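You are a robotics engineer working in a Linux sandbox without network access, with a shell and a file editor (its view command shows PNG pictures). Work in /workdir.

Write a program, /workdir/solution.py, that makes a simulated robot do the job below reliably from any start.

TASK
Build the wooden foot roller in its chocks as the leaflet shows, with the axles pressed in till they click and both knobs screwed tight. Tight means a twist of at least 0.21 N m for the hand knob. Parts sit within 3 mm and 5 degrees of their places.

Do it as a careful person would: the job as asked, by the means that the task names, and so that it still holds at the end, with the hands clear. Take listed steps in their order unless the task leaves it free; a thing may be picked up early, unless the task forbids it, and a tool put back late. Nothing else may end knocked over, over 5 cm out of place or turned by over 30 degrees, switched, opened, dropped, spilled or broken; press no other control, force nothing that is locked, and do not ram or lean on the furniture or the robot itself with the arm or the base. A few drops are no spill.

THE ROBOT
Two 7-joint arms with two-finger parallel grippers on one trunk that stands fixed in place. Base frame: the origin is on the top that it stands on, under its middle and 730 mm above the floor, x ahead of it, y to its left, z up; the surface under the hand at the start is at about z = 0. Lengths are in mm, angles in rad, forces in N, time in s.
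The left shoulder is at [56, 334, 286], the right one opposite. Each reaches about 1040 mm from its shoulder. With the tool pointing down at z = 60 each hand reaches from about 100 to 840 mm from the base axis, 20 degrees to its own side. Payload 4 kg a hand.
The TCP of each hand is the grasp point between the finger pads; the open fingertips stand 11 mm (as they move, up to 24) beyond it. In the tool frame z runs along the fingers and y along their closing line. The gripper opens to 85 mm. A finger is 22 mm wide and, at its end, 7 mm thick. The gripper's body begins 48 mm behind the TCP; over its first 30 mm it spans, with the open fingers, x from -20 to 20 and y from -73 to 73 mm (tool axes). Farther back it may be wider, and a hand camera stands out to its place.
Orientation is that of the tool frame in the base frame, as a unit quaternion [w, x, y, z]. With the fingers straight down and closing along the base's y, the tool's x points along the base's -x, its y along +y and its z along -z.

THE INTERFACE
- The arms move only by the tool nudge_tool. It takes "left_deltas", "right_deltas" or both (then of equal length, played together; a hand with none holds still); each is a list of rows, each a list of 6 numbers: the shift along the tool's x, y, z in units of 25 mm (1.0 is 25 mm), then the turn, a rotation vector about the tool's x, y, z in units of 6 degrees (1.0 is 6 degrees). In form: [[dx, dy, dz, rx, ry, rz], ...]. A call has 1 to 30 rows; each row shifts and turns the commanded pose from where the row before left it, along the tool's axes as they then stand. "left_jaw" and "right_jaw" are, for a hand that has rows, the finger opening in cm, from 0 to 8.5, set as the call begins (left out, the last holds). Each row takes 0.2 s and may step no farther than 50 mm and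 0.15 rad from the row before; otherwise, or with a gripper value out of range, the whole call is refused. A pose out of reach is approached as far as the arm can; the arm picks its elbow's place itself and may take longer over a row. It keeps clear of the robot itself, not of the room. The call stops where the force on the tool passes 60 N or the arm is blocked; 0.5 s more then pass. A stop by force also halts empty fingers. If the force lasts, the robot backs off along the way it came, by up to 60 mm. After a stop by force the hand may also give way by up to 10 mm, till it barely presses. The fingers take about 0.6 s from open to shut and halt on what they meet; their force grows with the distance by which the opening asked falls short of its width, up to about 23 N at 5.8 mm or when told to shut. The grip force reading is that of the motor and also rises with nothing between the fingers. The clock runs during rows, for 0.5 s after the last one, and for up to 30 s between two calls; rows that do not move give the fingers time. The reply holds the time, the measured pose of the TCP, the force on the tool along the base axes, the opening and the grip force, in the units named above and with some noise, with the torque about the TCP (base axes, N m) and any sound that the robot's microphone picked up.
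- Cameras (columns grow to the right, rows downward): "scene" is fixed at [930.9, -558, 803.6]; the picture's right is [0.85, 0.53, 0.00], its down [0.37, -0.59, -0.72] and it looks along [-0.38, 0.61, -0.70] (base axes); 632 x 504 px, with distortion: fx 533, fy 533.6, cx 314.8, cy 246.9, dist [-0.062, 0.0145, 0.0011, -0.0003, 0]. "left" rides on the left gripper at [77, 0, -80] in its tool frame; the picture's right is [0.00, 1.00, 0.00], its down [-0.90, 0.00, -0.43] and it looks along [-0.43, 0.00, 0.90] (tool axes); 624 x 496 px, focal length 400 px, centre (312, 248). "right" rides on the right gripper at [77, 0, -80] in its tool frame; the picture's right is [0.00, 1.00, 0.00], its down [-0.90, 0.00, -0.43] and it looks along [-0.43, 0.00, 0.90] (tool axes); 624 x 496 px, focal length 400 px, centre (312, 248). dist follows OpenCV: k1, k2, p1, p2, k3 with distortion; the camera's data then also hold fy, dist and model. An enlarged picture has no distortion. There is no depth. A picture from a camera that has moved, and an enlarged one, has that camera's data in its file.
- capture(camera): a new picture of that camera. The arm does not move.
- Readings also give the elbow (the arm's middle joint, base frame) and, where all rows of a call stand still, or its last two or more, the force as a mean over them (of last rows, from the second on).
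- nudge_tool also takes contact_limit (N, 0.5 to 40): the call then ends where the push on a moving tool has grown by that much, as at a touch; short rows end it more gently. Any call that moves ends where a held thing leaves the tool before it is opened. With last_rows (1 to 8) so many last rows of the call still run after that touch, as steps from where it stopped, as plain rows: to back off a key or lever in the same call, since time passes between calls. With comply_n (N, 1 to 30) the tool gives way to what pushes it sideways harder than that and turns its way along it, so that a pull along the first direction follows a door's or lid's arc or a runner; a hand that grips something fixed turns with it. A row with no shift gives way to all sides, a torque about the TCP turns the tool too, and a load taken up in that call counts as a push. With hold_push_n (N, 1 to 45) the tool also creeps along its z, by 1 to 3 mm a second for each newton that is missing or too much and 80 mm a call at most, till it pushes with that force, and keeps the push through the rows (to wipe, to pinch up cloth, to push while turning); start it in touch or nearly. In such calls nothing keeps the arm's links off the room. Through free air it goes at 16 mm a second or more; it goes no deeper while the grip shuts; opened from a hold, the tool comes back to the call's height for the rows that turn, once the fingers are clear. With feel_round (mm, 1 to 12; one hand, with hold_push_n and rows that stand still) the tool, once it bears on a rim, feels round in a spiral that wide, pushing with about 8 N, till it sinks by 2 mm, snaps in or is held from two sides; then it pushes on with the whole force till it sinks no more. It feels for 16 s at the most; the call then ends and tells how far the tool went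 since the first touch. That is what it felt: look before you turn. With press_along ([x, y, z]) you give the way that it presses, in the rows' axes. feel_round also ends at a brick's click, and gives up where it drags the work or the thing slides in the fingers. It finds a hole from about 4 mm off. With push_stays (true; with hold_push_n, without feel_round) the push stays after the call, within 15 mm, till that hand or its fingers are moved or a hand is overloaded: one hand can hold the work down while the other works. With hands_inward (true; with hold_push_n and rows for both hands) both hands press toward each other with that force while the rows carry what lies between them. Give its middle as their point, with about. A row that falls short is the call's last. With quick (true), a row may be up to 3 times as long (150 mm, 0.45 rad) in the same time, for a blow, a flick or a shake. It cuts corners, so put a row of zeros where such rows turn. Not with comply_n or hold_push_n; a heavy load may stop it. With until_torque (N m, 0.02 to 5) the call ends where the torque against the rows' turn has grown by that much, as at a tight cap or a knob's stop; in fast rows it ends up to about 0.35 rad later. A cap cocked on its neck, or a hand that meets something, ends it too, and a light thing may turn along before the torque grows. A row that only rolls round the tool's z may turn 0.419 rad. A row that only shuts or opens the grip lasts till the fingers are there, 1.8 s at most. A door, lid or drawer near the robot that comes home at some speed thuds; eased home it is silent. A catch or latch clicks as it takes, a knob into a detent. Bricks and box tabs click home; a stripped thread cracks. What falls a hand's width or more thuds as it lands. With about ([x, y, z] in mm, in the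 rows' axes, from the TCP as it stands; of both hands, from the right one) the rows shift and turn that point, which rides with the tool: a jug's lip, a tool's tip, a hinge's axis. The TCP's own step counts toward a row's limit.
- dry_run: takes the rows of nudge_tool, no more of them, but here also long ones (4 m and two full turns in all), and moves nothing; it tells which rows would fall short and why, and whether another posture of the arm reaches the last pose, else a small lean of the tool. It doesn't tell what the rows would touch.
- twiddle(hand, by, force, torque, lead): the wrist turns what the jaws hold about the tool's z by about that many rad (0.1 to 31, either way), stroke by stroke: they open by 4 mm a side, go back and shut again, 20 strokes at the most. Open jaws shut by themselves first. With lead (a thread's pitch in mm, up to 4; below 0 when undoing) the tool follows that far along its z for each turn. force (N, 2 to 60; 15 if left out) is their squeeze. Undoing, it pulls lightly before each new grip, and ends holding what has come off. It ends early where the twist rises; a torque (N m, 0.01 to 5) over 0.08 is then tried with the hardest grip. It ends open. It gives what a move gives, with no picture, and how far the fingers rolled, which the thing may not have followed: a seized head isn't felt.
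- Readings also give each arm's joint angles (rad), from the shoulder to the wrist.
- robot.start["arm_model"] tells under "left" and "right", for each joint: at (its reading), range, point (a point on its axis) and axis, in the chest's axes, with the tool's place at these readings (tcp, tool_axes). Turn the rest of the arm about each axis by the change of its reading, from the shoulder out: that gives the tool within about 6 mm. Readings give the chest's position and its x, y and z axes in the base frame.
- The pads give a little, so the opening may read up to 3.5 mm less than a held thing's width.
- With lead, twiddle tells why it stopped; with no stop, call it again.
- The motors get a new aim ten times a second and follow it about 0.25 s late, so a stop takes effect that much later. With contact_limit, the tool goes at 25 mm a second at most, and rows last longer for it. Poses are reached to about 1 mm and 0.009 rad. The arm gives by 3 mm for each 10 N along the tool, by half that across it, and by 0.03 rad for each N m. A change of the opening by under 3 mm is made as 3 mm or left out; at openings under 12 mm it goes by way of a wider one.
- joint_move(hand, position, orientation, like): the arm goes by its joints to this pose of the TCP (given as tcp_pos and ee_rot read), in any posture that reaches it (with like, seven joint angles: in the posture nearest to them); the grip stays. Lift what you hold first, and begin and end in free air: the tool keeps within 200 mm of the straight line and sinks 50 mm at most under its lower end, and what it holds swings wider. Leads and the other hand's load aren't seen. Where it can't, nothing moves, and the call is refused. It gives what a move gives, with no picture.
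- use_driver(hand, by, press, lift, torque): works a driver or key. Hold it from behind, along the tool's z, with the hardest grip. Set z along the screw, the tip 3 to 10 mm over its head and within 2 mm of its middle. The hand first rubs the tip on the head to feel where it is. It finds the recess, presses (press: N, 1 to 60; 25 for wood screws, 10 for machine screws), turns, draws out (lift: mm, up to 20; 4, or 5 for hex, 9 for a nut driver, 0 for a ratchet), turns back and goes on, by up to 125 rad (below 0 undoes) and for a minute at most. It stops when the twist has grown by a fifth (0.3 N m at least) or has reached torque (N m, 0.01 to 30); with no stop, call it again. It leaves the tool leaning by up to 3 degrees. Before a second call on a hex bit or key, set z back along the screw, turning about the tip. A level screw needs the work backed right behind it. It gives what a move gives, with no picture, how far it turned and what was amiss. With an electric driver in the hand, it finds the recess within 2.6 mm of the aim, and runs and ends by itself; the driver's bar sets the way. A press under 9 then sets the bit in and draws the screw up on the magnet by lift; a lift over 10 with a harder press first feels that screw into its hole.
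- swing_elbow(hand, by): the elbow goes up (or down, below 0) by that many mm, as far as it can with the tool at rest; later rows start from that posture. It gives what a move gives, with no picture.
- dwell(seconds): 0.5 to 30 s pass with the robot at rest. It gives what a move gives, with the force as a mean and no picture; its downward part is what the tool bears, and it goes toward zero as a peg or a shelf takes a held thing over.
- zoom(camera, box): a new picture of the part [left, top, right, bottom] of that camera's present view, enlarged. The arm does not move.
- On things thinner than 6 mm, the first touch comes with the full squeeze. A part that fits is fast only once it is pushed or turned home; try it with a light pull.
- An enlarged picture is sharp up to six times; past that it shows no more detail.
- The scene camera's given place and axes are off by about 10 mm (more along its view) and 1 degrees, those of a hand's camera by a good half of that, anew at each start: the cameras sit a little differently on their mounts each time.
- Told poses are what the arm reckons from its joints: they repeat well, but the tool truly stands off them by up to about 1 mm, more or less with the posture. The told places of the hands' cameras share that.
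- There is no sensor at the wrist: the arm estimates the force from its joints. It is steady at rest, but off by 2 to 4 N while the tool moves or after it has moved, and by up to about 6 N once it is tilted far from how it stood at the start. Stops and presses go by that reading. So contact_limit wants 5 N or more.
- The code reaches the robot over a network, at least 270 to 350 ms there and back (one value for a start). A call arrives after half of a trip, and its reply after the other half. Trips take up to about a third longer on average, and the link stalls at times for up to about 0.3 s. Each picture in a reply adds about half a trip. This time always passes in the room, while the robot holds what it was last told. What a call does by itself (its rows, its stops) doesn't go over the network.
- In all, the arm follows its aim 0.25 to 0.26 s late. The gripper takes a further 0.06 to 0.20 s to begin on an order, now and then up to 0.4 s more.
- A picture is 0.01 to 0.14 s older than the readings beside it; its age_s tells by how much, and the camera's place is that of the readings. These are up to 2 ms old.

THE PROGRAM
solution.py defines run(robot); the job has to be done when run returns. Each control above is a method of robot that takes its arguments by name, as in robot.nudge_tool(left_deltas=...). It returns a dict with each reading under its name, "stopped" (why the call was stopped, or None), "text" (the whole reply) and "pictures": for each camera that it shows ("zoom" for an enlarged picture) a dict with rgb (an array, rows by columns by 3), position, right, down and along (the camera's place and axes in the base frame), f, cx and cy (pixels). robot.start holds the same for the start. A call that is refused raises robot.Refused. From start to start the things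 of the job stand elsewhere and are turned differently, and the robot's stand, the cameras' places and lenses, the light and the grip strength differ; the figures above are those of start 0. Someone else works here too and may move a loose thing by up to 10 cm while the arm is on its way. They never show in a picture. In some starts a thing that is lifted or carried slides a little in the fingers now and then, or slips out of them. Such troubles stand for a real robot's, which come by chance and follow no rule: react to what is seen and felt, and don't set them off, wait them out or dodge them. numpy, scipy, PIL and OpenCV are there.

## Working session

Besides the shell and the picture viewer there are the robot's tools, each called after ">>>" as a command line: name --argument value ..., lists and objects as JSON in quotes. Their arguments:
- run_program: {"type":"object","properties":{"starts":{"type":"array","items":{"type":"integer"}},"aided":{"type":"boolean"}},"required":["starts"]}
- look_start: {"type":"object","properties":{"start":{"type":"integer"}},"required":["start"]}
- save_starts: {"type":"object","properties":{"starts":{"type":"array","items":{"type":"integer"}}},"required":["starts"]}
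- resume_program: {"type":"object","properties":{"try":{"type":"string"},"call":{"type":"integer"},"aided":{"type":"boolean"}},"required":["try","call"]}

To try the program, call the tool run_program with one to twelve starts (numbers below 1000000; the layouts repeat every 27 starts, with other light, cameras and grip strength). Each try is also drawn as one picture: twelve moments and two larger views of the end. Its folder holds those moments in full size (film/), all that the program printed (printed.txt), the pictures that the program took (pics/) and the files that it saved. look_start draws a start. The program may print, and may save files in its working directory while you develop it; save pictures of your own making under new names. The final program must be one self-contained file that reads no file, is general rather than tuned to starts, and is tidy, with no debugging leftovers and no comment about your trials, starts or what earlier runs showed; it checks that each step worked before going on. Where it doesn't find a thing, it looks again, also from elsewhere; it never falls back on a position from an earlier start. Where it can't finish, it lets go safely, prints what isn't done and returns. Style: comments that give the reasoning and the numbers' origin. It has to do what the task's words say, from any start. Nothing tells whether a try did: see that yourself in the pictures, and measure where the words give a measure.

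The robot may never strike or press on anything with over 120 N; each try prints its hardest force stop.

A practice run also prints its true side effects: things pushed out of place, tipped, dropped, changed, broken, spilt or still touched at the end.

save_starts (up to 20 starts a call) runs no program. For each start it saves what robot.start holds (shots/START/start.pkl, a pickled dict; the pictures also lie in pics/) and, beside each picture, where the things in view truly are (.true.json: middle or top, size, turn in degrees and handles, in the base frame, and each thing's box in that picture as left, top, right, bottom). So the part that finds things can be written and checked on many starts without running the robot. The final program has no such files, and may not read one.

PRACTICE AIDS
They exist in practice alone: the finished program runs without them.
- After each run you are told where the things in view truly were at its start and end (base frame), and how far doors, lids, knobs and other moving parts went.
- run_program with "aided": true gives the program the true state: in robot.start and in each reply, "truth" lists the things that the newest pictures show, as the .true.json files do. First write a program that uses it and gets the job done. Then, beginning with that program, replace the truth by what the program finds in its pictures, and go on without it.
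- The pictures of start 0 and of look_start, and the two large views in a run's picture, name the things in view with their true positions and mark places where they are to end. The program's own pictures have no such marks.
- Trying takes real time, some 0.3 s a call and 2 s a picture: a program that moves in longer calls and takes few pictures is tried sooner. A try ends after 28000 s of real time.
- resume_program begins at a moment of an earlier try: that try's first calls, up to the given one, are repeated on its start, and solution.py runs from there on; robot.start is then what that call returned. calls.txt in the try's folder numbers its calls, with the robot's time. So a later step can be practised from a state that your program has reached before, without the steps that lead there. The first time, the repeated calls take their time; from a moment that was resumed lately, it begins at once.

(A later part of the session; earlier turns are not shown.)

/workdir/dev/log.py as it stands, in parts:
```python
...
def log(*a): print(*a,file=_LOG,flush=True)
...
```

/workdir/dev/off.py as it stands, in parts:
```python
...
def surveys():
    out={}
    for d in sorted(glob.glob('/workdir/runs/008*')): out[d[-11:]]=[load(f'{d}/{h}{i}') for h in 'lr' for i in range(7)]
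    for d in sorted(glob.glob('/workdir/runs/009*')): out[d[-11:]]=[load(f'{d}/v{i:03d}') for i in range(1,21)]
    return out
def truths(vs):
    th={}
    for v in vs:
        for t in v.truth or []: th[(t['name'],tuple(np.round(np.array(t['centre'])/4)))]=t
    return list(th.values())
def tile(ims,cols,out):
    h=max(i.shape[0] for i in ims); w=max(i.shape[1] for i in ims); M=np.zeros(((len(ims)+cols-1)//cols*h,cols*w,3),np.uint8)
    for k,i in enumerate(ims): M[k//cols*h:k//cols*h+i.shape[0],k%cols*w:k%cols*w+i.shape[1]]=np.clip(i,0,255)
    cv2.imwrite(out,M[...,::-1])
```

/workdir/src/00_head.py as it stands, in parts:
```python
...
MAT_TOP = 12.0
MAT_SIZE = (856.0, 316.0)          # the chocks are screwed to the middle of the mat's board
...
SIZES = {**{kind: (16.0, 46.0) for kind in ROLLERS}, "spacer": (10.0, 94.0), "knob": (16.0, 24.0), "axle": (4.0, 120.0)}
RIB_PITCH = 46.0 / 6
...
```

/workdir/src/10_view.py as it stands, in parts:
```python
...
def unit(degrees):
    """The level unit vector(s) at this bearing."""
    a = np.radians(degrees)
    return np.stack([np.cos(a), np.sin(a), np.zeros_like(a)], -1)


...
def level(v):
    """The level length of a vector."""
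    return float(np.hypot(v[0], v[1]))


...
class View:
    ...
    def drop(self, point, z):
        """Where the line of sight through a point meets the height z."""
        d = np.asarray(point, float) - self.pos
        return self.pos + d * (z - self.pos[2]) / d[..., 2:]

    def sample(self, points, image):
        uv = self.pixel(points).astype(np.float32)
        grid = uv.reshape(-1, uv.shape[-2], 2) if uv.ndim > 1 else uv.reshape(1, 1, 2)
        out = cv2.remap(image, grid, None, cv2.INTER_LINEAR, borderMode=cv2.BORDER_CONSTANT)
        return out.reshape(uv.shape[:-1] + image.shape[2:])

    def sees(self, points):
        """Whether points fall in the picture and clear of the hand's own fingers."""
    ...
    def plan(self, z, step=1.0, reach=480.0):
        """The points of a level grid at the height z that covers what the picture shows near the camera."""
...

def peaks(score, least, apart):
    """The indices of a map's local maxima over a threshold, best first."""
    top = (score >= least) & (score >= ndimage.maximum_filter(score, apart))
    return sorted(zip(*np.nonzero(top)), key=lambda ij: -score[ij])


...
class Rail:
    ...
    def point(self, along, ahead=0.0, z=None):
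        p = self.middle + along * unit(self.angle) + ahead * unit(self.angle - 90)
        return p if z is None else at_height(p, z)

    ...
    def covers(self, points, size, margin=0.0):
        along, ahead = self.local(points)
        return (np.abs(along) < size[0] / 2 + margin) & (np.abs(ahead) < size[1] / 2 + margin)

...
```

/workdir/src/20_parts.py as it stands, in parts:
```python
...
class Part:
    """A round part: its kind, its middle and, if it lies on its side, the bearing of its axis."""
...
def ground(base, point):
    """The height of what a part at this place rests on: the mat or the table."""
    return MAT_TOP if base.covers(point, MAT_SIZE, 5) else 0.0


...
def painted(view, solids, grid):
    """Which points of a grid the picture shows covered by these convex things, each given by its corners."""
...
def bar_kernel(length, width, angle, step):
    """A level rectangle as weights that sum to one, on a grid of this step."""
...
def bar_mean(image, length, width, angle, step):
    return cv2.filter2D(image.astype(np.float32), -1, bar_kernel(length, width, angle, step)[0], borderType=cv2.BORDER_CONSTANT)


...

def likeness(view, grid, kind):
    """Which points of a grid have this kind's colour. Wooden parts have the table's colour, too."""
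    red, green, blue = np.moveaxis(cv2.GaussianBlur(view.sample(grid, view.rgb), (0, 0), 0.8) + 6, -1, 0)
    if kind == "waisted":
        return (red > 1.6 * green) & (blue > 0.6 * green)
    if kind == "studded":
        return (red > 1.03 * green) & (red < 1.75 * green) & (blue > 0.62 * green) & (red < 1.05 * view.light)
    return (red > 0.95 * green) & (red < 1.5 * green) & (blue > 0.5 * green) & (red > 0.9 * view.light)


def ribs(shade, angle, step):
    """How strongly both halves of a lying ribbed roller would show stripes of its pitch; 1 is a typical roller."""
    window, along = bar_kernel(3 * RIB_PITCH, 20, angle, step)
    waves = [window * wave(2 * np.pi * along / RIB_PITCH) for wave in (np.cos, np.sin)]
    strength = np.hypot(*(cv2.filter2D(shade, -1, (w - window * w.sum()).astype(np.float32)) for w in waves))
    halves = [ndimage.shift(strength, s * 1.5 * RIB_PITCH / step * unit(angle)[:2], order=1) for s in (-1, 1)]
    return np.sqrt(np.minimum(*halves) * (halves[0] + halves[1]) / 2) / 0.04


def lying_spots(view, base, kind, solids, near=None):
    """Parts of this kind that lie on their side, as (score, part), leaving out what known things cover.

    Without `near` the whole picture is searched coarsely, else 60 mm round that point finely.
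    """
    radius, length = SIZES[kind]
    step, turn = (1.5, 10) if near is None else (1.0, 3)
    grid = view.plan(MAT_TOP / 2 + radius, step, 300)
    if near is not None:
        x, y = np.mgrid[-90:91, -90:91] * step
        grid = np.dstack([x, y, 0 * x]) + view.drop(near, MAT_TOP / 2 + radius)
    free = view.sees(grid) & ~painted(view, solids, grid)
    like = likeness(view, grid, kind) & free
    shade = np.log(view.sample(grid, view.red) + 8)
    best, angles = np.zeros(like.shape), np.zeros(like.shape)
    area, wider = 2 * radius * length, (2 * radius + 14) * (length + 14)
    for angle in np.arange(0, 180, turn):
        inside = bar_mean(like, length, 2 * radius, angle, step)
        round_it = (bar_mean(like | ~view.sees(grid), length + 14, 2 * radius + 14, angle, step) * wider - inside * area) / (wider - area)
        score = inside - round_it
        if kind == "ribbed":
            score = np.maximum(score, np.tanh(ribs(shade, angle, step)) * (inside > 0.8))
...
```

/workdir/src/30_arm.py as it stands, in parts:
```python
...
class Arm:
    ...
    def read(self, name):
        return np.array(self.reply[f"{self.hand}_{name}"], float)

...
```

```bash
cd /workdir && cat dev/log.py dev/off.py dev/e6.py dev/e7.py dev/e8.py tmp/k4.py tmp/k6.py tmp/t.py
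```

```text
# ---- development only: logging wrapper ----
import pickle
from PIL import Image
_LOG=open('log.txt','w')
def log(*a): print(*a,file=_LOG,flush=True)
_call=Arm.call
def _c(self,control,**k):
    _call(self,control,**k); L=self.reply; h=self.hand
    import inspect
    fr=[f.function for f in inspect.stack(0)[1:7] if f.function not in('move','call','run','_c','<module>','_run_code','_run_module_as_main')][:3]
    extra=[l.replace('the force on the tool changed by as much as was asked','TOUCH').split('; the commanded pose')[0][:300] for l in L['text'].split('\n') if l and not l.startswith(('left_','right_','chest','time')) and 'allow' not in l]
    o={a:b for a,b in k.items() if not a.endswith('deltas') and a not in('hand','like','orientation','position')}
    log(f"{L['time']:.1f} {h[0]} {'<'.join(fr)} {control if control!='nudge_tool' else ''} {o or ''} -> {self.pos.round(1).tolist()} y{wrap(bearing(self.rot[:,1])-90):.1f} F{L[h+'_ft_force']} gap {L[h+'_finger_gap']} {extra or ''}")
Arm.call=_c
_N=[0]
class _Rob:
    def __init__(s,r): s._r=r; s.start=r.start if 'arm_model' in r.start and 'left' in (r.start.get('pictures') or {}) else {**r.start,**{k:v for k,v in pickle.load(open('/workdir/shots/0/start.pkl','rb')).items() if k in('arm_model','pictures')}}; s.Refused=r.Refused; s.truth=r.start.get('truth'); s.pic=None
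    def __getattr__(s,n):
        f=getattr(s._r,n)
        def g(**k):
            r=f(**k)
            if r.get('truth') is not None: s.truth=r['truth']
            if r.get('pictures'): s.pic=list(r['pictures'].values())[0]
            return r
        return g
_look=Arm.look
def _l(self,*a,**k):
    v=_look(self,*a,**k); p=self.robot.pic; _N[0]+=1; name=f'v{_N[0]:03d}'
    import inspect
    tag=inspect.stack(0)[1].function
    Image.fromarray(p['rgb']).save(name+'.png')
    d={k:x for k,x in p.items() if k!='rgb'}
    d.update(state={k:x for k,x in self.reply.items() if k not in('pictures','text','arm_model')},truth=self.robot.truth,hand=self.hand,fix=self.fix.copy(),tag=tag,
             rail=None if self.rail is None else (self.rail.middle,self.rail.angle))
    pickle.dump(d,open(name+'.pkl','wb')); log('   PIC',name,tag,'off',(v.tool_pos-self.pos).round(2)); v.name=name; v.truth=self.robot.truth
    return v
Arm.look=_l
def scene(robot,P,name,w=60):
    sc=robot.start['pictures'].get('scene') or robot.capture(camera='scene')['pictures']['scene']
    q=np.array(P)-sc['position']; d=q@sc['along']
    u,v=q@sc['right']/d*sc['f']+sc['cx'],q@sc['down']/d*sc['f']+sc['cy']
    r=robot.zoom(camera='scene',box=[int(b) for b in(max(u-w,0),max(v-w*.8,0),min(u+w,630),min(v+w*.8,500))])
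    Image.fromarray(r['pictures']['zoom']['rgb']).save(name+'.png'); return r.get('truth')
import glob,pickle,sys,os,time
import numpy as np,cv2
for _f in sorted(glob.glob('/workdir/src/*.py')): exec(compile(open(_f).read(),_f,'exec'),globals())
def load(n,fix=None):
    d=pickle.load(open(n+'.pkl','rb')); d['rgb']=cv2.imread(n+'.png')[...,::-1]; h=d['hand']; st=d['state']; rail=None
    if 'fix' in d:
        fx=d['fix']; rail=d['rail'] and Rail(*d['rail'])
        if rail is None:
            for f in sorted(glob.glob(os.path.dirname(n)+'/v*.pkl')):
                e=pickle.load(open(f,'rb'))
                if e['hand']==h and e['rail']: fx=e['fix']; rail=Rail(*e['rail']); break
    else:
        x=np.load(os.path.dirname(n)+f'/fix_{h[0]}.npy'); fx=x[:6]; rail=Rail(x[6:9],x[9])
    v=View(d,st[h+'_finger_gap'],fx if fix is None else fix); v.truth=d.get('truth'); v.name=n; v.d=d; v.rail=rail; return v
def shot(s,h):
    d=pickle.load(open(f'/workdir/shots/{s}/start.pkl','rb')); return View(d['pictures'][h],d[h+'_finger_gap'])
def surveys():
    out={}
    for d in sorted(glob.glob('/workdir/runs/008*')): out[d[-11:]]=[load(f'{d}/{h}{i}') for h in 'lr' for i in range(7)]
    for d in sorted(glob.glob('/workdir/runs/009*')): out[d[-11:]]=[load(f'{d}/v{i:03d}') for i in range(1,21)]
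    return out
def truths(vs):
    th={}
    for v in vs:
        for t in v.truth or []: th[(t['name'],tuple(np.round(np.array(t['centre'])/4)))]=t
    return list(th.values())
def tile(ims,cols,out):
    h=max(i.shape[0] for i in ims); w=max(i.shape[1] for i in ims); M=np.zeros(((len(ims)+cols-1)//cols*h,cols*w,3),np.uint8)
    for k,i in enumerate(ims): M[k//cols*h:k//cols*h+i.shape[0],k%cols*w:k%cols*w+i.shape[1]]=np.clip(i,0,255)
    cv2.imwrite(out,M[...,::-1])

def park(a,joint=False):
    p=np.array([380,a.side*540,340.])
    if joint:
        a.rise(max(a.aim[2],400))
        q=np.roll(Rotation.from_matrix(tool_axes(a.side*90)).as_quat(),1)
        a.call('joint_move',hand=a.hand,position=at_height(p,400).tolist(),orientation=q.tolist(),like=[-0.9,0.3,-0.4,1.5,0.1,1.4,1.9]); a.adopt(a.side*90)
        log('   J',a.read('joint angles'),a.read('elbow'))
    else:
        a.rise(max(a.aim[2],260)); a.move(p,a.side*90,0)
def calib(a):
    s=a.side
    a.move([440,0,330],s*20,jaw=85); v=a.look(); rail=find_base_rail(v)
    if rail is None:
        a.move([440,-60,360],s*5); v=a.look(); rail=find_base_rail(v)
    vs=[v]; offs=[v.tool_pos-a.pos]
    for al,ah,z,yaw in[(0,-20,215,25),(-20,0,230,70),(40,0,240,110),(0,10,215,160),(40,70,270,180)]:
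        a.move(rail.point(s*al,ah,z),s*yaw,rest=1); vs.append(a.look()); offs.append(vs[-1].tool_pos-a.pos)
    for _ in range(2): a.fix,rail,n,e=adjust_camera(vs,rail,a.fix)
    a.rail=rail; d=np.mean(offs,0); a.offset+=d; a.aim=a.aim+d
    log('CAL',a.fix[:3].round(1),np.degrees(a.fix[3:]).round(2),rail.middle.round(2),round(rail.angle,2),n,round(e,2),'off',d.round(2))
    for al in(0,150,300,450):
        a.move(rail.point(s*al,0,300),s*90,rest=1); a.look()
def tr(robot,name,near):
    c=[t for t in robot.truth if name in t['name']]
    return min(c,key=lambda t:np.linalg.norm(np.array(t['centre'][:2])-near[:2])) if c else None
def show(robot,name,near):
    t=tr(robot,name,near); log('   TRUE',t and (t['name'],t['centre'],t['tilt'],t['yaw']))
def run(robot):
    robot=_Rob(robot)
    L,R=Arm(robot,'left'),Arm(robot,'right'); T=robot.start['truth']
    for a in(L,R): park(a,True)
    calib(L); park(L); calib(R)
    cur=[R]
    def use(a):
        if cur[0] is not a: park(cur[0]); cur[0]=a
    a=R; rail=a.rail
    for i,pl in enumerate(AXLE_PLACES[::-1]):
        c=rail.point(-300+90-45*i,-95)
        a.move(at_height(c,200),-70,jaw=30); a.look()
        a.move(at_height(c,150)); a.touches(at_height(c,91))
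        if i<2: a.look()
        a.set_jaw(0); a.rise(120,step=8); a.rise(245)
        a.move(rail.point(pl,0,245)); a.move(rail.point(pl,0,112),rest=1); a.look()
        a.touches(rail.point(pl,0,84),8)
        for k in range(12):
            if a.said('heard') or a.read('ft_force')[2]>45: break
            a.rise(a.aim[2]-4,loaded=True)
        a.rise(a.pos[2]+1,loaded=True); a.set_jaw(30); a.rise(200)
        if i in(0,4): a.look()
    scene(robot,rail.point(0,0,80),'s_axles')
    order=['ribbed','studded','waisted','studded','ribbed','studded','ribbed','waisted','ribbed','studded']
    left=[t for t in T if 'roller' in t['name']]
    for k,kind in enumerate(order):
        pl=AXLE_PLACES[k%5]
        c=[t for t in left if kind in t['name']]
        t=min(c,key=lambda t:(t['centre'][1]>rail.middle[1]+130)!=(cur[0] is L)); left.remove(t)
        a=L if t['centre'][1]>rail.middle[1]+130 else R; use(a); c=np.array(t['centre'])
        oth=[np.array(o['centre'][:2])-c[:2] for o in left+[o for o in T if o['name']=='spacer']]+[rail.point(s)[:2]-c[:2] for s in(-122,122)]
        clear=lambda y:min(np.linalg.norm(o-s*r*unit(y+90)[:2]) for o in oth for s in(-1,1) for r in(30,55))
        yaw=max(a.side*np.arange(30,211,15),key=clear)
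        a.rise(230); a.move(at_height(c,230),yaw,jaw=48); a.move(at_height(c,150),rest=1); a.look(); 
        t2=tr(robot,kind,c); c=np.array(t2['centre']); a.move(at_height(c,150))
        a.move(at_height(c,100)); a.touches(at_height(c,61)); a.set_jaw(0); a.rise(230)
        a.move(a.rail.point(pl,0,230),a.side*90); a.move(a.rail.point(pl,0,195),rest=1); a.look(); show(robot,kind,a.pos)
        a.touches(a.rail.point(pl,0,92 if k<5 else 122))
        a.look(); show(robot,kind,a.pos)
        a.set_jaw(48); a.rise(200); 
        if k in(0,4,5,9): a.look()
    scene(robot,rail.point(0,0,80),'s_rollers')
    for a in sorted((L,R),key=lambda a:a is not cur[0]):
        use(a); c=np.array([t['centre'] for t in T if t['name']=='spacer' and (t['centre'][1]-rail.middle[1])*a.side>0][0])
        a.rise(230); a.move(at_height(c,230),a.side*90,jaw=40); a.move(at_height(c,190),rest=1); a.look()
        c=np.array(tr(robot,'spacer',c)['centre']); a.move(at_height(c,190))
        a.touches(at_height(c,105)); a.look(); a.set_jaw(0); a.rise(270)
        p=a.rail.point(a.side*122); a.move(at_height(p,270)); a.move(at_height(p,252),rest=1); a.look(); a.look(at_height(p,152),60); show(robot,'spacer',a.pos)
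        if a.touches(at_height(p,200)):
            a.call('nudge_tool',**{a.hand+'_deltas':[[0]*6]*3},hold_push_n=8,feel_round=3); a.adopt(a.yaw)
        a.touches(at_height(a.aim,119)); a.look(); show(robot,'spacer',a.pos)
        a.set_jaw(40); a.rise(230); a.look()
    scene(robot,rail.point(0,0,80),'s_spacers')
    a=cur[0]; c=np.array([t for t in T if 'rail' in t['name']][0]['centre'])
    a.move(at_height(c,230),a.side*90,jaw=66); a.look(); t=tr(robot,'rail',c); c=np.array(t['centre'])
    a.move(at_height(c,120),a.side*90+wrap(t['yaw']-90,180)); a.look()
    a.touches(at_height(c,36)); a.set_jaw(0); a.rise(60,step=8); a.rise(210); a.look(); show(robot,'rail',c)
    a.move(a.rail.point(0,0,210),a.side*90+a.rail.angle-90); a.rise(182,rest=1); a.look(); show(robot,'rail',c)
    log('MARK before rail')
    hit=a.touches(a.rail.point(0,0,144)); a.look(); show(robot,'rail',c)
    scene(robot,rail.point(0,0,130),'s_rail')

def run(robot):
    robot=_Rob(robot)
    L,R=Arm(robot,'left'),Arm(robot,'right')
    L.fix=np.r_[-0.6,3.8,-2.7,np.radians([-0.36,0.37,0.02])]; L.offset=np.array([-0.81,0.3,0.09]); L.rail=Rail([532.16,25.23,28],89.96); L.adopt()
    R.rise(R.aim[2]+1); R.set_jaw(66); R.rise(260); R.move([380,-540,340])
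    a=L
    for i,(c,s) in enumerate([(np.array([446.4,274,36]),1),(np.array([496.8,239.8,36]),-1)]):
        a.rise(220); a.move(at_height(c,220)+[0,65,0],90,jaw=48); a.rise(110,rest=1); v=a.look()
        x,y=np.meshgrid(np.arange(-26,26,.25),np.arange(-26,26,.25),indexing='ij'); g=np.dstack([x,y,x*0])+c
        m=v.sample(g,v.green)<0.22; lab,n=ndimage.label(m); m=lab==lab[104,104]; c=g[m].mean(0); log('KNOB',c.round(1),np.sqrt(m.sum()/16/np.pi))
        a.look(c,60)
        a.move(at_height(c,110),rest=1); a.look()
        if i==0: scene(robot,c,'s_knob',25)
        a.move(at_height(c,70)); a.touches(at_height(c,39)); a.look(); a.set_jaw(0); a.rise(210); a.look()
        p=a.rail.point(s*122); a.move(at_height(p,210)); a.move(at_height(p,188),rest=1); a.look()
        if i==0: scene(robot,at_height(p,155),'s_k0',25)
        a.touches(at_height(p,165),6); a.look()
        scene(robot,at_height(p,155),f's_k1{i}',25)
        for k in range(5):
            a.call('twiddle',hand='left',by=25,lead=1.25,torque=0.3,force=15); a.adopt()
            log('   M',a.read('moment'),a.read('joint angles'))
            scene(robot,at_height(p,150),f's_k2{i}{k}',25)
            if a.said('twist') and not a.said('no stop'): break
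        a.set_jaw(50); a.rise(230); a.look()

def run(robot):
    robot=_Rob(robot)
    a=Arm(robot,'left')
    a.set_jaw(0); a.call('dwell',seconds=1); log('M0',a.read('moment'),a.read('grasp_force'))
    for k in range(22):
        a.move(yaw=a.yaw-(1 if k<10 else 4),rest=3,loaded=True); log('M',round(a.yaw,1),round(bearing(a.rot[:,1])-90,1)%360,a.read('moment'),a.gap,a.said('heard'))
    a.set_jaw(50); a.call('dwell',seconds=1); log('M1',a.read('moment')); a.rise(230)
import sys; sys.path.insert(0,'dev')
from off import *
for n,vs in surveys().items():
    T=truths(vs[:4] if n.startswith('008') else vs); base=vs[-1].rail; t0=time.time()
    P=upright_parts(vs,base); t1=time.time(); s=''
    for t in T:
        if t['tilt']<10 and ('roller' in t['name'] or t['name']=='spacer'):
            m=[p for p in P if level(p.middle-t['centre'])<4]
            if not m or m[0].kind not in t['name']: s+=f" MISS {t['name']} {t['centre']} {[p.kind for p in m]}"
            P=[p for p in P if p not in m]
    st=find_bar(vs,base,STAND_SIZE,STAND_TOP,[]); t2=time.time()
    tr=find_bar(vs,base,RAIL_SIZE,RAIL_TOP,[(st,STAND_SIZE)] if st else [])
    ttr=[t for t in T if 'holes' in t['name']][0]
    print(n,f'{t1-t0:.1f}s {t2-t1:.1f}s',s,[(p.kind,p.middle.round().tolist()) for p in P],'stand',st and ((st.middle-base.middle)[:2].round(1),round(st.angle,2)),'top',tr and ((tr.middle-ttr['centre'])[:2].round(1),round(wrap(tr.angle-ttr['yaw'],180),1)))
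import sys; sys.path.insert(0,'dev')
from off import *
np.set_printoptions(suppress=True,precision=1,linewidth=200)
for n,vs in surveys().items():
    if n.startswith('009'): vs=vs[6:10]+vs[16:20]
    else: vs=vs[:4]+vs[7:11]
    T=truths(vs); base=vs[-1].rail; P=upright_parts(vs,base); tr=find_bar(vs,base,RAIL_SIZE,RAIL_TOP,[]); st=find_bar(vs,base,STAND_SIZE,STAND_TOP,[(tr,RAIL_SIZE)])
    solids=[p.outline(2) for p in P]+[base.corners(CHOCKS_SIZE,12,28),tr.corners(RAIL_SIZE,12,28)]+([st.corners(STAND_SIZE,12,36)] if st else [])
    print(n,bool(st),[(t['name'][:4],t['centre'][:2],t['yaw']) for t in T if t['tilt']>45]); t0=time.time()
    for kind in ROLLERS+('spacer',):
        f=[(i,s,p) for i,v in enumerate(vs) for s,p in lying_spots(v,base,kind,solids)]
        if f: print('   ',kind,' '.join(f'{i}:{s:.2f}({p.middle[0]:.0f},{p.middle[1]:.0f},{p.lying:.0f})' for i,s,p in sorted(f,key=lambda f:-f[1])[:7]),len(f))
print(time.time()-t0)
import json,glob
for s in range(0,40):
    th={}
    for c in ['scene','left','right']:
        for t in json.load(open(f'shots/{s}/pics/000_{c}.true.json'))['things']:
            th[(t['name'],tuple(t['centre']))]=t
    L=[]
    for (n,c),t in sorted(th.items()):
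        if n=='axle': continue
        L.append(f"{n[:3]}({c[0]:.0f},{c[1]:.0f}"+(f",z{c[2]:.0f},T{t['tilt']},y{t['yaw']:.0f}" if (t['tilt'] or (c[2] not in(35,59,20))) else (f",y{t['yaw']:.0f}" if n[:3] in('sid',) else ''))+")")
    if s<29: print(s,' '.join(L))
```

View /workdir/start0/pics/000_scene.png

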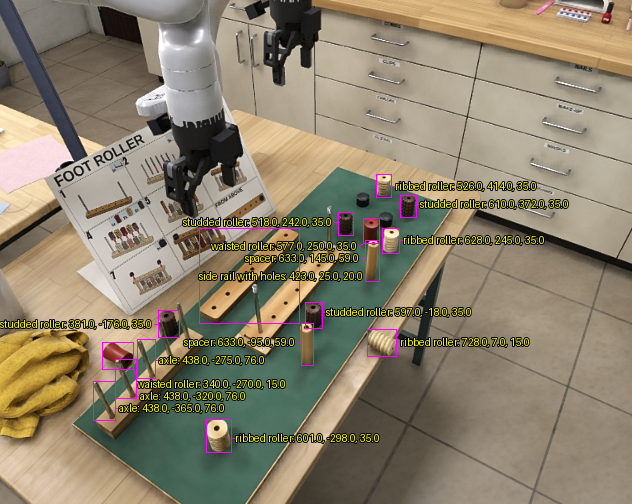

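```bash
cd /workdir && python3 tmp/t.py | head -27; python3 tmp/k6.py
```

```text
0 rib(526,414) rib(601,-298) rib(628,245) rib(728,7,z15,T90,y90) sid(423,25,y90) spa(633,-95) spa(633,145) stu(381,-176) stu(518,242) stu(597,-18) stu(610,372) wai(340,-270,z15,T90,y90) wai(577,250)
1 rib(500,-276) rib(554,231) rib(605,-395) rib(628,145) sid(423,-75,y90) spa(633,-195) spa(633,45) stu(469,215) stu(611,267) stu(628,-135) stu(635,-239) wai(511,-345) wai(577,140)
2 rib(449,406) rib(620,-305) rib(631,44) rib(633,234) sid(423,25,y90) spa(633,-95) spa(633,145) stu(539,357) stu(545,-177) stu(579,248) stu(677,-290) wai(558,-239) wai(608,372)
3 rib(508,290) rib(615,129) rib(627,-236) rib(679,-8) sid(418,-102,y81) spa(633,-195) spa(633,45) stu(333,-430,z15,T90,y-91) stu(504,211) stu(620,266) stu(638,-422) wai(570,186) wai(692,-186)
4 rib(464,449) rib(480,-227) rib(535,458) rib(687,-108) sid(423,75,y90) spa(633,-45) spa(633,195) stu(474,265) stu(636,449) stu(659,28) stu(679,129) wai(553,333) wai(570,-131)
5 rib(293,-394,z15,T90,y83) rib(414,216) rib(482,264) rib(574,-257) sid(373,-75,y90) spa(583,-195) spa(583,45) stu(481,136) stu(581,180) stu(624,-36) stu(641,-338) wai(434,-357) wai(580,277)
6 rib(335,-276,z15,T90,y-96) rib(381,-264) rib(501,290) rib(615,313) sid(445,-45,y-92) spa(633,-195) spa(633,45) stu(511,-436) stu(588,-393) stu(605,124) stu(611,178) wai(515,154) wai(570,-281)
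7 rib(332,-352,z15,T90,y-96) rib(564,-357) rib(575,198) rib(628,145) sid(415,-52,y86) spa(633,-195) spa(633,45) stu(448,-231) stu(457,242) stu(460,128) stu(597,-128) wai(390,-287) wai(553,307)
8 rib(499,186) rib(548,-423) rib(556,176) rib(610,-464) sid(423,-125,y90) spa(633,-245) spa(633,-5) stu(553,237) stu(622,252) stu(645,-145) stu(684,-268) wai(385,-430) wai(620,157)
9 rib(438,279) rib(472,-278) rib(495,403) rib(681,-262) sid(447,59,y-89) spa(633,-95) spa(633,145) stu(393,-262) stu(577,237) stu(620,411) stu(667,-187) wai(504,243) wai(682,-28)
10 rib(394,-390) rib(489,-416) rib(501,238) rib(605,311) sid(451,-85,y93) spa(633,-195) spa(633,45) stu(574,214) stu(604,-120) stu(608,-441) stu(635,163) wai(403,-269) wai(504,166)
11 rib(594,-185) rib(627,293) rib(633,376) rib(666,-280) sid(423,25,y90) spa(633,-95) spa(633,145) stu(329,-240,z15,T90,y-93) stu(465,399) stu(489,-170) stu(545,375) wai(492,-276) wai(613,233)
12 rib(553,285) rib(591,205) rib(644,-341) rib(680,-169) sid(423,-75,y90) spa(633,-195) spa(633,45) stu(382,-407) stu(485,311) stu(609,-427) stu(611,263) wai(447,188) wai(495,-392)
13 rib(546,264) rib(592,-119) rib(609,240) rib(631,-311) sid(423,25,y90) spa(633,-95) spa(633,145) stu(498,413) stu(505,-186) stu(553,315) stu(555,-300) wai(604,309) wai(682,-95)
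14 rib(381,-323) rib(500,256) rib(607,33) rib(628,245) sid(408,50,y85) spa(633,-95) spa(633,145) stu(487,-155) stu(504,323) stu(530,408) stu(665,64) wai(553,245) wai(681,-111)
15 rib(503,-298) rib(545,351) rib(581,219) rib(655,-143) sid(423,25,y90) spa(633,-95) spa(633,145) stu(402,-207) stu(571,286) stu(605,346) stu(619,-53) wai(453,256) wai(662,-243)
16 rib(375,-319) rib(586,183) rib(626,254) rib(655,-13) sid(423,-75,y90) spa(633,-195) spa(633,45) stu(488,246) stu(498,135) stu(570,-250) stu(617,-63) wai(498,187) wai(687,-163)
17 rib(378,-325) rib(589,141) rib(624,-20) rib(631,268) sid(423,-75,y90) spa(633,-195) spa(633,45) stu(499,209) stu(628,215) stu(635,-320) stu(688,-258) wai(505,-372) wai(551,266)
18 rib(498,411) rib(621,15) rib(635,218) rib(689,14) sid(423,25,y90) spa(633,-95) spa(633,145) stu(508,-274) stu(556,263) stu(628,315) stu(637,92) wai(491,351) wai(579,-158)
19 rib(446,234) rib(608,-22) rib(618,240) rib(678,-318) sid(423,-25,y90) spa(633,-145) spa(633,95) stu(553,265) stu(605,317) stu(627,-387) stu(680,-216) wai(334,-380,z15,T90,y84) wai(545,182)
20 rib(487,-282) rib(600,245) rib(606,395) rib(673,-325) sid(440,94,y-88) spa(633,-95) spa(633,145) stu(400,-246) stu(505,313) stu(595,334) stu(683,-186) wai(510,240) wai(719,-35,z15,T90,y-89)
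21 rib(345,-252) rib(421,282) rib(559,270) rib(594,-246) sid(373,-75,y90) spa(583,-195) spa(583,45) stu(401,228) stu(427,-434) stu(522,-361) stu(564,148) wai(488,120) wai(518,-266)
22 rib(602,-98) rib(607,138) rib(617,308) rib(658,-104) sid(423,-75,y90) spa(633,-195) spa(633,45) stu(336,-338,z23,T0,y73) stu(390,-334) stu(484,185) stu(609,243) wai(478,119) wai(499,-325)
23 rib(503,189) rib(526,303) rib(568,-440) rib(604,-116) sid(423,-75,y90) spa(633,-195) spa(633,45) stu(491,-434) stu(627,177) stu(632,269) stu(634,-429) wai(514,-309) wai(569,175)
24 rib(394,-402) rib(502,305) rib(553,285) rib(677,-169) sid(423,-75,y90) spa(633,-195) spa(633,45) stu(354,-327,z23,T0,y28) stu(620,312) stu(716,-415,z15,T90,y91) wai(600,245) wai(678,-290)
25 rib(555,164) rib(578,246) rib(608,-235) rib(684,-105) sid(440,-19,y76) spa(633,-195) spa(633,45) stu(490,-286) stu(501,236) stu(615,174) stu(677,-425) wai(619,305) wai(688,-353)
26 rib(384,-283) rib(517,191) rib(625,213) rib(675,-431) sid(423,-75,y90) spa(633,-195) spa(633,45) stu(457,116) stu(475,-419) stu(606,280) stu(616,-14) wai(573,177) wai(593,-220)
008_start27 True [('ribb', [728.0, 7.0], 90.0), ('wais', [340.0, -270.0], 90.0)]
    ribbed 0:0.98(292,202,170) 0:0.96(313,196,170) 3:0.95(313,213,10) 0:0.94(356,80,10) 7:0.94(305,60,170) 5:0.93(420,-526,80) 5:0.93(442,-533,80) 102
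    waisted 7:0.81(340,-269,0) 4:0.78(341,-270,0) 2
    spacer 0:0.51(577,462,0) 0:0.51(577,651,0) 1:0.51(708,651,0) 4:0.51(576,-413,0) 4:0.51(614,-451,90) 6:0.51(703,-335,90) 4:0.51(576,-593,0) 8
008_start30 True [('stud', [333.0, -430.0], -91.0)]
    ribbed 3:0.99(298,41,0) 0:0.99(291,173,0) 3:0.97(300,-57,0) 3:0.96(300,190,10) 0:0.96(312,63,0) 3:0.96(295,-131,0) 0:0.95(355,-28,10) 121
    studded 4:0.81(331,-427,0) 7:0.67(333,-420,0) 2
    spacer 7:0.54(366,-397,90) 7:0.54(366,-424,90) 7:0.54(366,-423,90) 7:0.54(366,-421,90) 7:0.54(366,-420,90) 7:0.54(366,-418,90) 7:0.54(366,-417,90) 41
008_start32 True [('ribb', [293.0, -394.0], 83.0)]
    ribbed 7:0.99(238,-177,0) 7:0.98(241,-119,0) 0:0.97(251,48,170) 7:0.97(238,56,0) 0:0.95(306,-26,10) 0:0.94(250,163,0) 3:0.94(258,-1,0) 118
    spacer 6:0.52(652,50,90) 5:0.52(651,-268,90) 6:0.52(687,-293,90) 0:0.51(526,363,0) 0:0.51(526,555,0) 1:0.51(657,555,0) 2:0.51(653,296,90) 18
008_start33 True [('ribb', [335.0, -276.0], -96.0)]
    ribbed 3:1.00(298,15,0) 3:0.99(299,-145,0) 3:0.99(296,-69,0) 3:0.99(295,136,0) 3:0.98(298,73,0) 0:0.97(287,222,10) 0:0.97(294,114,160) 125
    spacer 2:0.52(735,-226,90) 0:0.51(568,364,0) 0:0.51(568,548,0) 0:0.51(606,402,90) 0:0.51(606,510,90) 1:0.51(698,548,0) 1:0.51(736,-6,90) 12
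008_start34 True [('ribb', [332.0, -352.0], -96.0)]
    ribbed 3:1.00(302,-53,0) 0:1.00(290,108,0) 0:1.00(292,66,170) 3:0.99(300,-14,0) 3:0.99(300,-75,0) 0:0.99(290,46,0) 3:0.99(300,-152,0) 128
    spacer 0:0.51(570,550,0) 1:0.51(700,550,0) 2:0.51(702,292,90) 4:0.51(576,-698,0) 5:0.51(706,-698,0) 0:0.51(570,361,0) 4:0.51(576,-513,0) 7
008_start47 True [('wais', [719.0, -35.0], -89.0)]
    ribbed 7:0.99(295,58,0) 7:0.98(312,169,20) 0:0.96(314,135,170) 7:0.95(355,200,170) 3:0.95(311,150,150) 3:0.95(301,102,0) 7:0.94(294,-6,70) 114
    waisted 6:0.77(720,-37,0) 6:0.77(720,-35,0) 5:0.69(724,-36,10) 3
    spacer 5:0.55(702,-105,90) 6:0.52(735,176,90) 6:0.52(735,-98,90) 0:0.51(581,462,0) 0:0.51(581,656,0) 1:0.51(711,656,0) 4:0.51(567,-597,0) 14
009_start28 True []
    ribbed 1:0.99(259,103,30) 0:0.99(254,117,40) 4:0.97(258,-91,160) 0:0.97(272,-102,60) 2:0.97(298,132,10) 2:0.97(277,193,10) 0:0.96(262,32,70) 180
    studded 0:0.64(313,-114,90) 0:0.64(315,-114,90) 0:0.64(316,-114,90) 3
    spacer 0:0.51(365,100,90) 0:0.51(794,138,0) 0:0.51(832,100,90) 1:0.51(364,249,90) 1:0.51(793,287,0) 1:0.51(831,249,90) 2:0.51(240,401,90) 21
009_start29 True []
    ribbed 0:0.98(269,208,40) 5:0.98(296,-41,170) 4:0.98(274,53,100) 1:0.98(301,74,0) 4:0.98(303,131,0) 1:0.98(260,171,70) 0:0.97(259,75,50) 194
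    spacer 0:0.51(237,210,90) 0:0.51(829,210,90) 1:0.51(237,360,90) 1:0.51(828,360,90) 2:0.51(237,510,90) 2:0.51(829,510,90) 3:0.51(238,660,90) 14
009_start40 True []
    ribbed 0:0.99(253,178,40) 4:0.98(257,20,110) 0:0.98(252,63,20) 5:0.97(285,-53,170) 4:0.97(286,118,10) 5:0.97(256,-137,160) 4:0.97(254,-68,110) 157
    spacer 0:0.55(234,203,90) 4:0.53(237,-148,90) 0:0.51(702,203,90) 0:0.51(825,203,90) 1:0.51(235,353,90) 1:0.51(703,353,90) 1:0.51(826,353,90) 15
8.831475734710693
```

```bash
cd /workdir && cat > tmp/k7.py <<'EOF'
import sys; sys.path.insert(0,'dev')
from off import *
ims=[]
for n,vs in surveys().items():
    if n.startswith('009'): continue
    T=[t for t in truths(vs) if t['tilt']>45]
    for t in T:
        c=np.array(t['centre']); k=0
        for v in vs:
            if v.sees(c[None]).all() and k<4:
                x,y=np.mgrid[-45:45:0.5,-45:45:0.5]; g=np.dstack([x,y,0*x])+c
                ims.append(v.sample(g,v.rgb)); k+=1
        while k<4: ims.append(np.zeros((180,180,3))); k+=1
tile(ims,8,'tmp/a.png')
EOF
python3 tmp/k7.py
```

```text
(no output)
```

View /workdir/tmp/a.png

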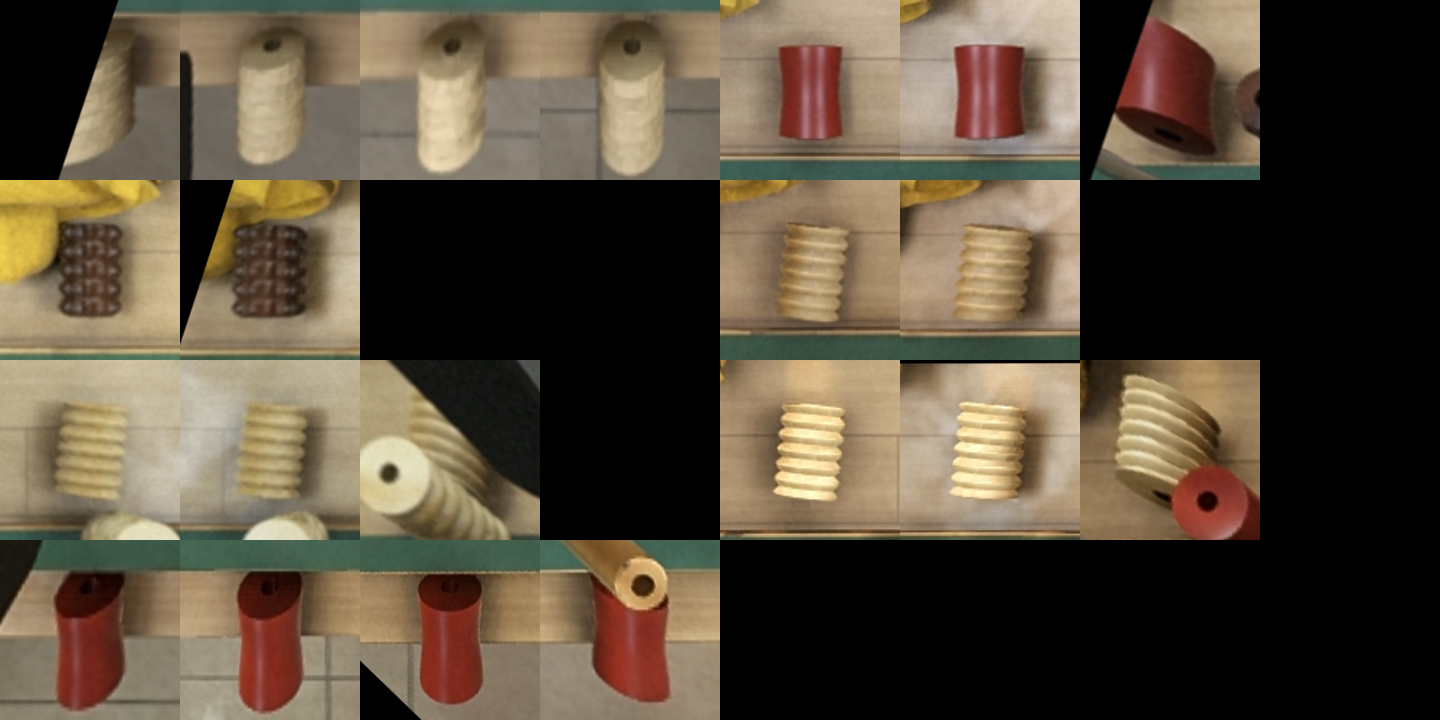

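```bash
cd /workdir && python3 - <<'EOF'
import re
s=open('src/20_parts.py').read()
i=s.index('def likeness(')
s=s[:i]+'''def likeness(view, grid, kind):
    """Which points of a grid have this kind's colour. Bare wood and steel are told only from the mat."""
    red, green, blue = np.moveaxis(cv2.GaussianBlur(view.sample(grid, view.rgb), (0, 0), 0.8) + 6, -1, 0)
    if kind == "waisted":
        return (red > 1.6 * green) & (blue > 0.6 * green)
    if kind == "studded":
        return (red > 1.03 * green) & (red < 1.75 * green) & (blue > 0.62 * green) & (red < 1.05 * view.light)
    return (red > 0.95 * green) & (red < 1.6 * green) & (blue > 0.45 * green) & (red > 0.8 * view.light)


def ribs(shade, angle, step):
    """How purely a lying ribbed roller's outline holds stripes of its pitch, which end at its sides (0 to 1)."""
    window, along = bar_kernel(SIZES["ribbed"][1], 26, angle, step)
    ripple = shade - bar_mean(shade, RIB_PITCH, step, angle, step)
    tone = sum(cv2.filter2D(ripple, -1, (window * wave(2 * np.pi * along / RIB_PITCH)).astype(np.float32)) ** 2
               for wave in (np.cos, np.sin))
    beside = np.minimum(*(ndimage.shift(tone, s * 32 / step * unit(angle + 90)[:2], order=1) for s in (-1, 1)))
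    return np.sqrt(2 * np.maximum(tone - beside, 0) / (cv2.filter2D(ripple ** 2, -1, window) + 0.015 ** 2))


def lying_spots(view, base, kind, solids, near=None):
    """Parts of this kind that lie on their side, as (score, part), leaving out what known things cover.

    Without `near` the whole picture is searched coarsely, else 40 mm round that point finely.
    """
    radius, length = SIZES[kind]
    if near is None:
        step, turn = 1.5, 10
        grid = view.plan(MAT_TOP / 2 + radius, step, 300)
    else:
        step, turn = 1.0, 3
        grid = patch(near, length / 2 + 60)
    seen = view.sees(grid)
    like = likeness(view, grid, kind) & seen & ~painted(view, solids, grid)
    shade = np.log(view.sample(grid, view.red) + 8)
    best, angles = np.zeros(like.shape), np.zeros(like.shape)
    area, wider = 2 * radius * length, (2 * radius + 14) * (length + 14)
    for angle in np.arange(0, 180, turn):
        inside = bar_mean(like, length, 2 * radius, angle, step)
        round_it = (bar_mean(like | ~seen, length + 14, 2 * radius + 14, angle, step) * wider - inside * area) / (wider - area)
        score = inside - round_it
        if kind == "ribbed":   # on the table, whose colour it has, only its ribs show it
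            score = np.maximum(score, ribs(shade, angle, step) * (inside > 0.7))
        angles[score > best] = angle
        best = np.maximum(best, score)
    found = []
    for ij in peaks(best, 0.4, int(30 / step)):
        middle = view.drop(grid[ij], ground(base, grid[ij]) + radius)
        if base.covers(middle, MAT_SIZE, 80) and (near is None or level(middle - near) < 40):
            found.append((float(best[ij]), Part(kind, middle, float(angles[ij]))))
    return found
'''
open('src/20_parts.py','w').write(s)
s=open('src/10_view.py').read()
s=s.replace('''def peaks(score''','''def patch(centre, half, step=1.0):
    """The points of a level square grid round a point."""
    x, y = np.meshgrid(*[np.arange(-half, half + step, step)] * 2, indexing="ij")
    return np.dstack([x, y, 0 * x]) + centre


def peaks(score''')
open('src/10_view.py','w').write(s)
EOF
python3 tmp/k6.py | cut -c1-200
```

```text
008_start27 True [('ribb', [728.0, 7.0], 90.0), ('wais', [340.0, -270.0], 90.0)]
    ribbed 1:0.65(733,66,0) 6:0.59(731,213,0) 2:0.57(733,-155,0) 5:0.55(739,-15,90) 0:0.52(602,467,0) 0:0.52(610,475,90) 2:0.52(704,417,90) 40
    waisted 7:0.81(340,-269,0) 4:0.78(341,-270,0) 2
    spacer 0:0.51(577,462,0) 4:0.51(576,-413,0) 4:0.51(614,-451,90) 6:0.51(703,-335,90) 5:0.49(745,-38,90) 2:0.49(701,394,90) 7:0.48(367,-313,90) 1650
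008_start30 True [('stud', [333.0, -430.0], -91.0)]
    ribbed 5:0.65(733,-114,0) 2:0.61(734,-250,90) 6:0.58(734,107,0) 2:0.52(704,314,90) 2:0.52(711,322,0) 2:0.52(727,322,0) 2:0.52(734,314,90) 48
    studded 4:0.81(331,-427,0) 7:0.67(333,-420,0) 2
    spacer 7:0.53(366,-397,90) 7:0.53(366,-424,90) 7:0.53(366,-423,90) 7:0.53(366,-421,90) 7:0.53(366,-420,90) 7:0.53(366,-418,90) 7:0.53(366,-417,90) 1235
008_start32 True [('ribb', [293.0, -394.0], 83.0)]
    ribbed 5:0.63(682,-126,90) 7:0.58(299,-395,170) 4:0.56(287,-396,170) 6:0.55(682,95,90) 6:0.53(660,-478,0) 0:0.52(551,367,0) 0:0.52(559,375,90) 85
    spacer 6:0.52(652,50,90) 5:0.52(651,-268,90) 6:0.52(687,-293,90) 0:0.51(526,363,0) 2:0.51(653,296,90) 4:0.51(519,-511,0) 4:0.51(557,-549,90) 1392
008_start33 True [('ribb', [335.0, -276.0], -96.0)]
    ribbed 4:0.76(334,-276,170) 7:0.74(339,-276,0) 1:0.63(729,-30,90) 5:0.62(730,-115,0) 2:0.59(730,-251,90) 6:0.57(729,104,0) 2:0.53(702,314,90) 60
    studded 0:0.41(302,58,90) 1
    spacer 2:0.52(735,-226,90) 0:0.51(568,364,0) 0:0.51(606,402,90) 1:0.51(736,-6,90) 2:0.51(701,289,90) 4:0.51(576,-512,0) 6:0.50(702,-443,90) 1816
008_start34 True [('ribb', [332.0, -352.0], -96.0)]
    ribbed 4:0.76(336,-352,170) 7:0.72(335,-354,170) 5:0.63(729,-112,0) 1:0.61(732,-28,90) 6:0.58(729,108,0) 2:0.56(732,-248,90) 2:0.53(710,324,0) 36
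    studded 0:0.41(316,53,90) 1
    spacer 2:0.51(702,292,90) 0:0.51(570,361,0) 4:0.51(576,-513,0) 2:0.48(702,-16,90) 1:0.48(450,362,0) 2:0.48(702,112,90) 4:0.48(614,-545,90) 1837
008_start47 True [('wais', [719.0, -35.0], -89.0)]
    ribbed 6:0.62(728,-74,90) 6:0.60(728,201,90) 5:0.56(721,-6,10) 5:0.52(721,-70,0) 0:0.52(605,467,0) 0:0.52(612,474,90) 2:0.52(704,422,90) 45
    waisted 6:0.77(720,-37,0) 6:0.77(720,-35,0) 5:0.69(724,-36,10) 3
    spacer 6:0.52(735,176,90) 6:0.52(735,-98,90) 5:0.51(702,-109,90) 0:0.51(368,103,90) 0:0.51(581,462,0) 4:0.51(567,-414,0) 2:0.51(701,397,90) 1489
009_start28 True []
    ribbed 4:0.52(336,-144,10) 1:0.50(759,-37,90) 4:0.50(766,30,90) 5:0.50(764,-121,90) 4:0.50(327,-91,10) 4:0.49(322,18,10) 0:0.49(765,-188,90) 56
    studded 0:0.64(313,-114,90) 0:0.64(315,-114,90) 0:0.64(316,-114,90) 3
    spacer 0:0.51(365,100,90) 1:0.51(364,249,90) 4:0.49(367,-4,90) 5:0.48(366,-154,90) 0:0.48(365,-155,90) 2:0.48(365,145,90) 3:0.48(365,295,90) 1385
009_start29 True []
    ribbed 0:0.51(301,182,0) 1:0.48(302,187,0) 0:0.47(361,-67,90) 1:0.47(360,85,90) 2:0.47(361,235,90) 4:0.47(362,121,90) 6:0.47(363,-179,90) 55
    spacer 0:0.48(364,-43,90) 1:0.48(363,108,90) 2:0.48(364,259,90) 4:0.48(365,97,90) 5:0.48(366,-53,90) 5:0.48(701,-53,90) 6:0.48(366,-203,90) 1272
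009_start40 True []
    ribbed 1:0.49(317,80,0) 1:0.47(363,82,90) 2:0.47(363,232,90) 3:0.47(362,382,90) 4:0.47(361,130,90) 6:0.47(361,-170,90) 7:0.47(361,-320,90) 39
    spacer 0:0.51(702,203,90) 1:0.51(703,353,90) 5:0.50(701,-169,90) 0:0.50(702,-32,90) 0:0.48(366,-44,90) 1:0.48(366,106,90) 2:0.48(366,256,90) 1115
6.9971513748168945
```

```bash
cd /workdir && ls runs; grep -rl -i "dry_run\|feel_round" dev runs --include=*.py --include=*.txt | head; grep -rh -i "feel_round\|hold_push" runs --include=log.txt --include=printed.txt | cut -c1-420 | head -12; grep -n "" runs/009_start28/calls.txt | sed -n 38,60p | cut -c1-160
```

```text
003_start4
004_start4
005_start4
006_start4
007_start2
008_start27
008_start30
008_start32
008_start33
008_start34
008_start47
009_start28
009_start29
009_start40
010_start29
011_start29
dev/e3.py
dev/e6.py
runs/009_start40/solution.py
runs/009_start29/solution.py
runs/009_start28/solution.py
runs/006_start4/solution.py
38:38 64.7 s capture
39:39 69.2 s nudge_tool
40:40 69.6 s capture
41:41 71.8 s nudge_tool
42:42 72.1 s capture
43:43 74.4 s nudge_tool
44:44 74.8 s capture
45:45 76.9 s nudge_tool
46:46 77.3 s capture
47:47 80.7 s nudge_tool
48:48 81.1 s capture
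49:49 82.7 s nudge_tool
50:50 85.9 s nudge_tool
51:51 86.3 s capture
52:52 89.0 s nudge_tool
53:53 90.7 s nudge_tool
54:54 92.5 s nudge_tool
55:55 95.0 s nudge_tool
56:56 96.8 s nudge_tool
57:57 97.2 s capture
58:58 99.8 s nudge_tool
59:59 100.9 s nudge_tool
60:60 102.7 s nudge_tool
```

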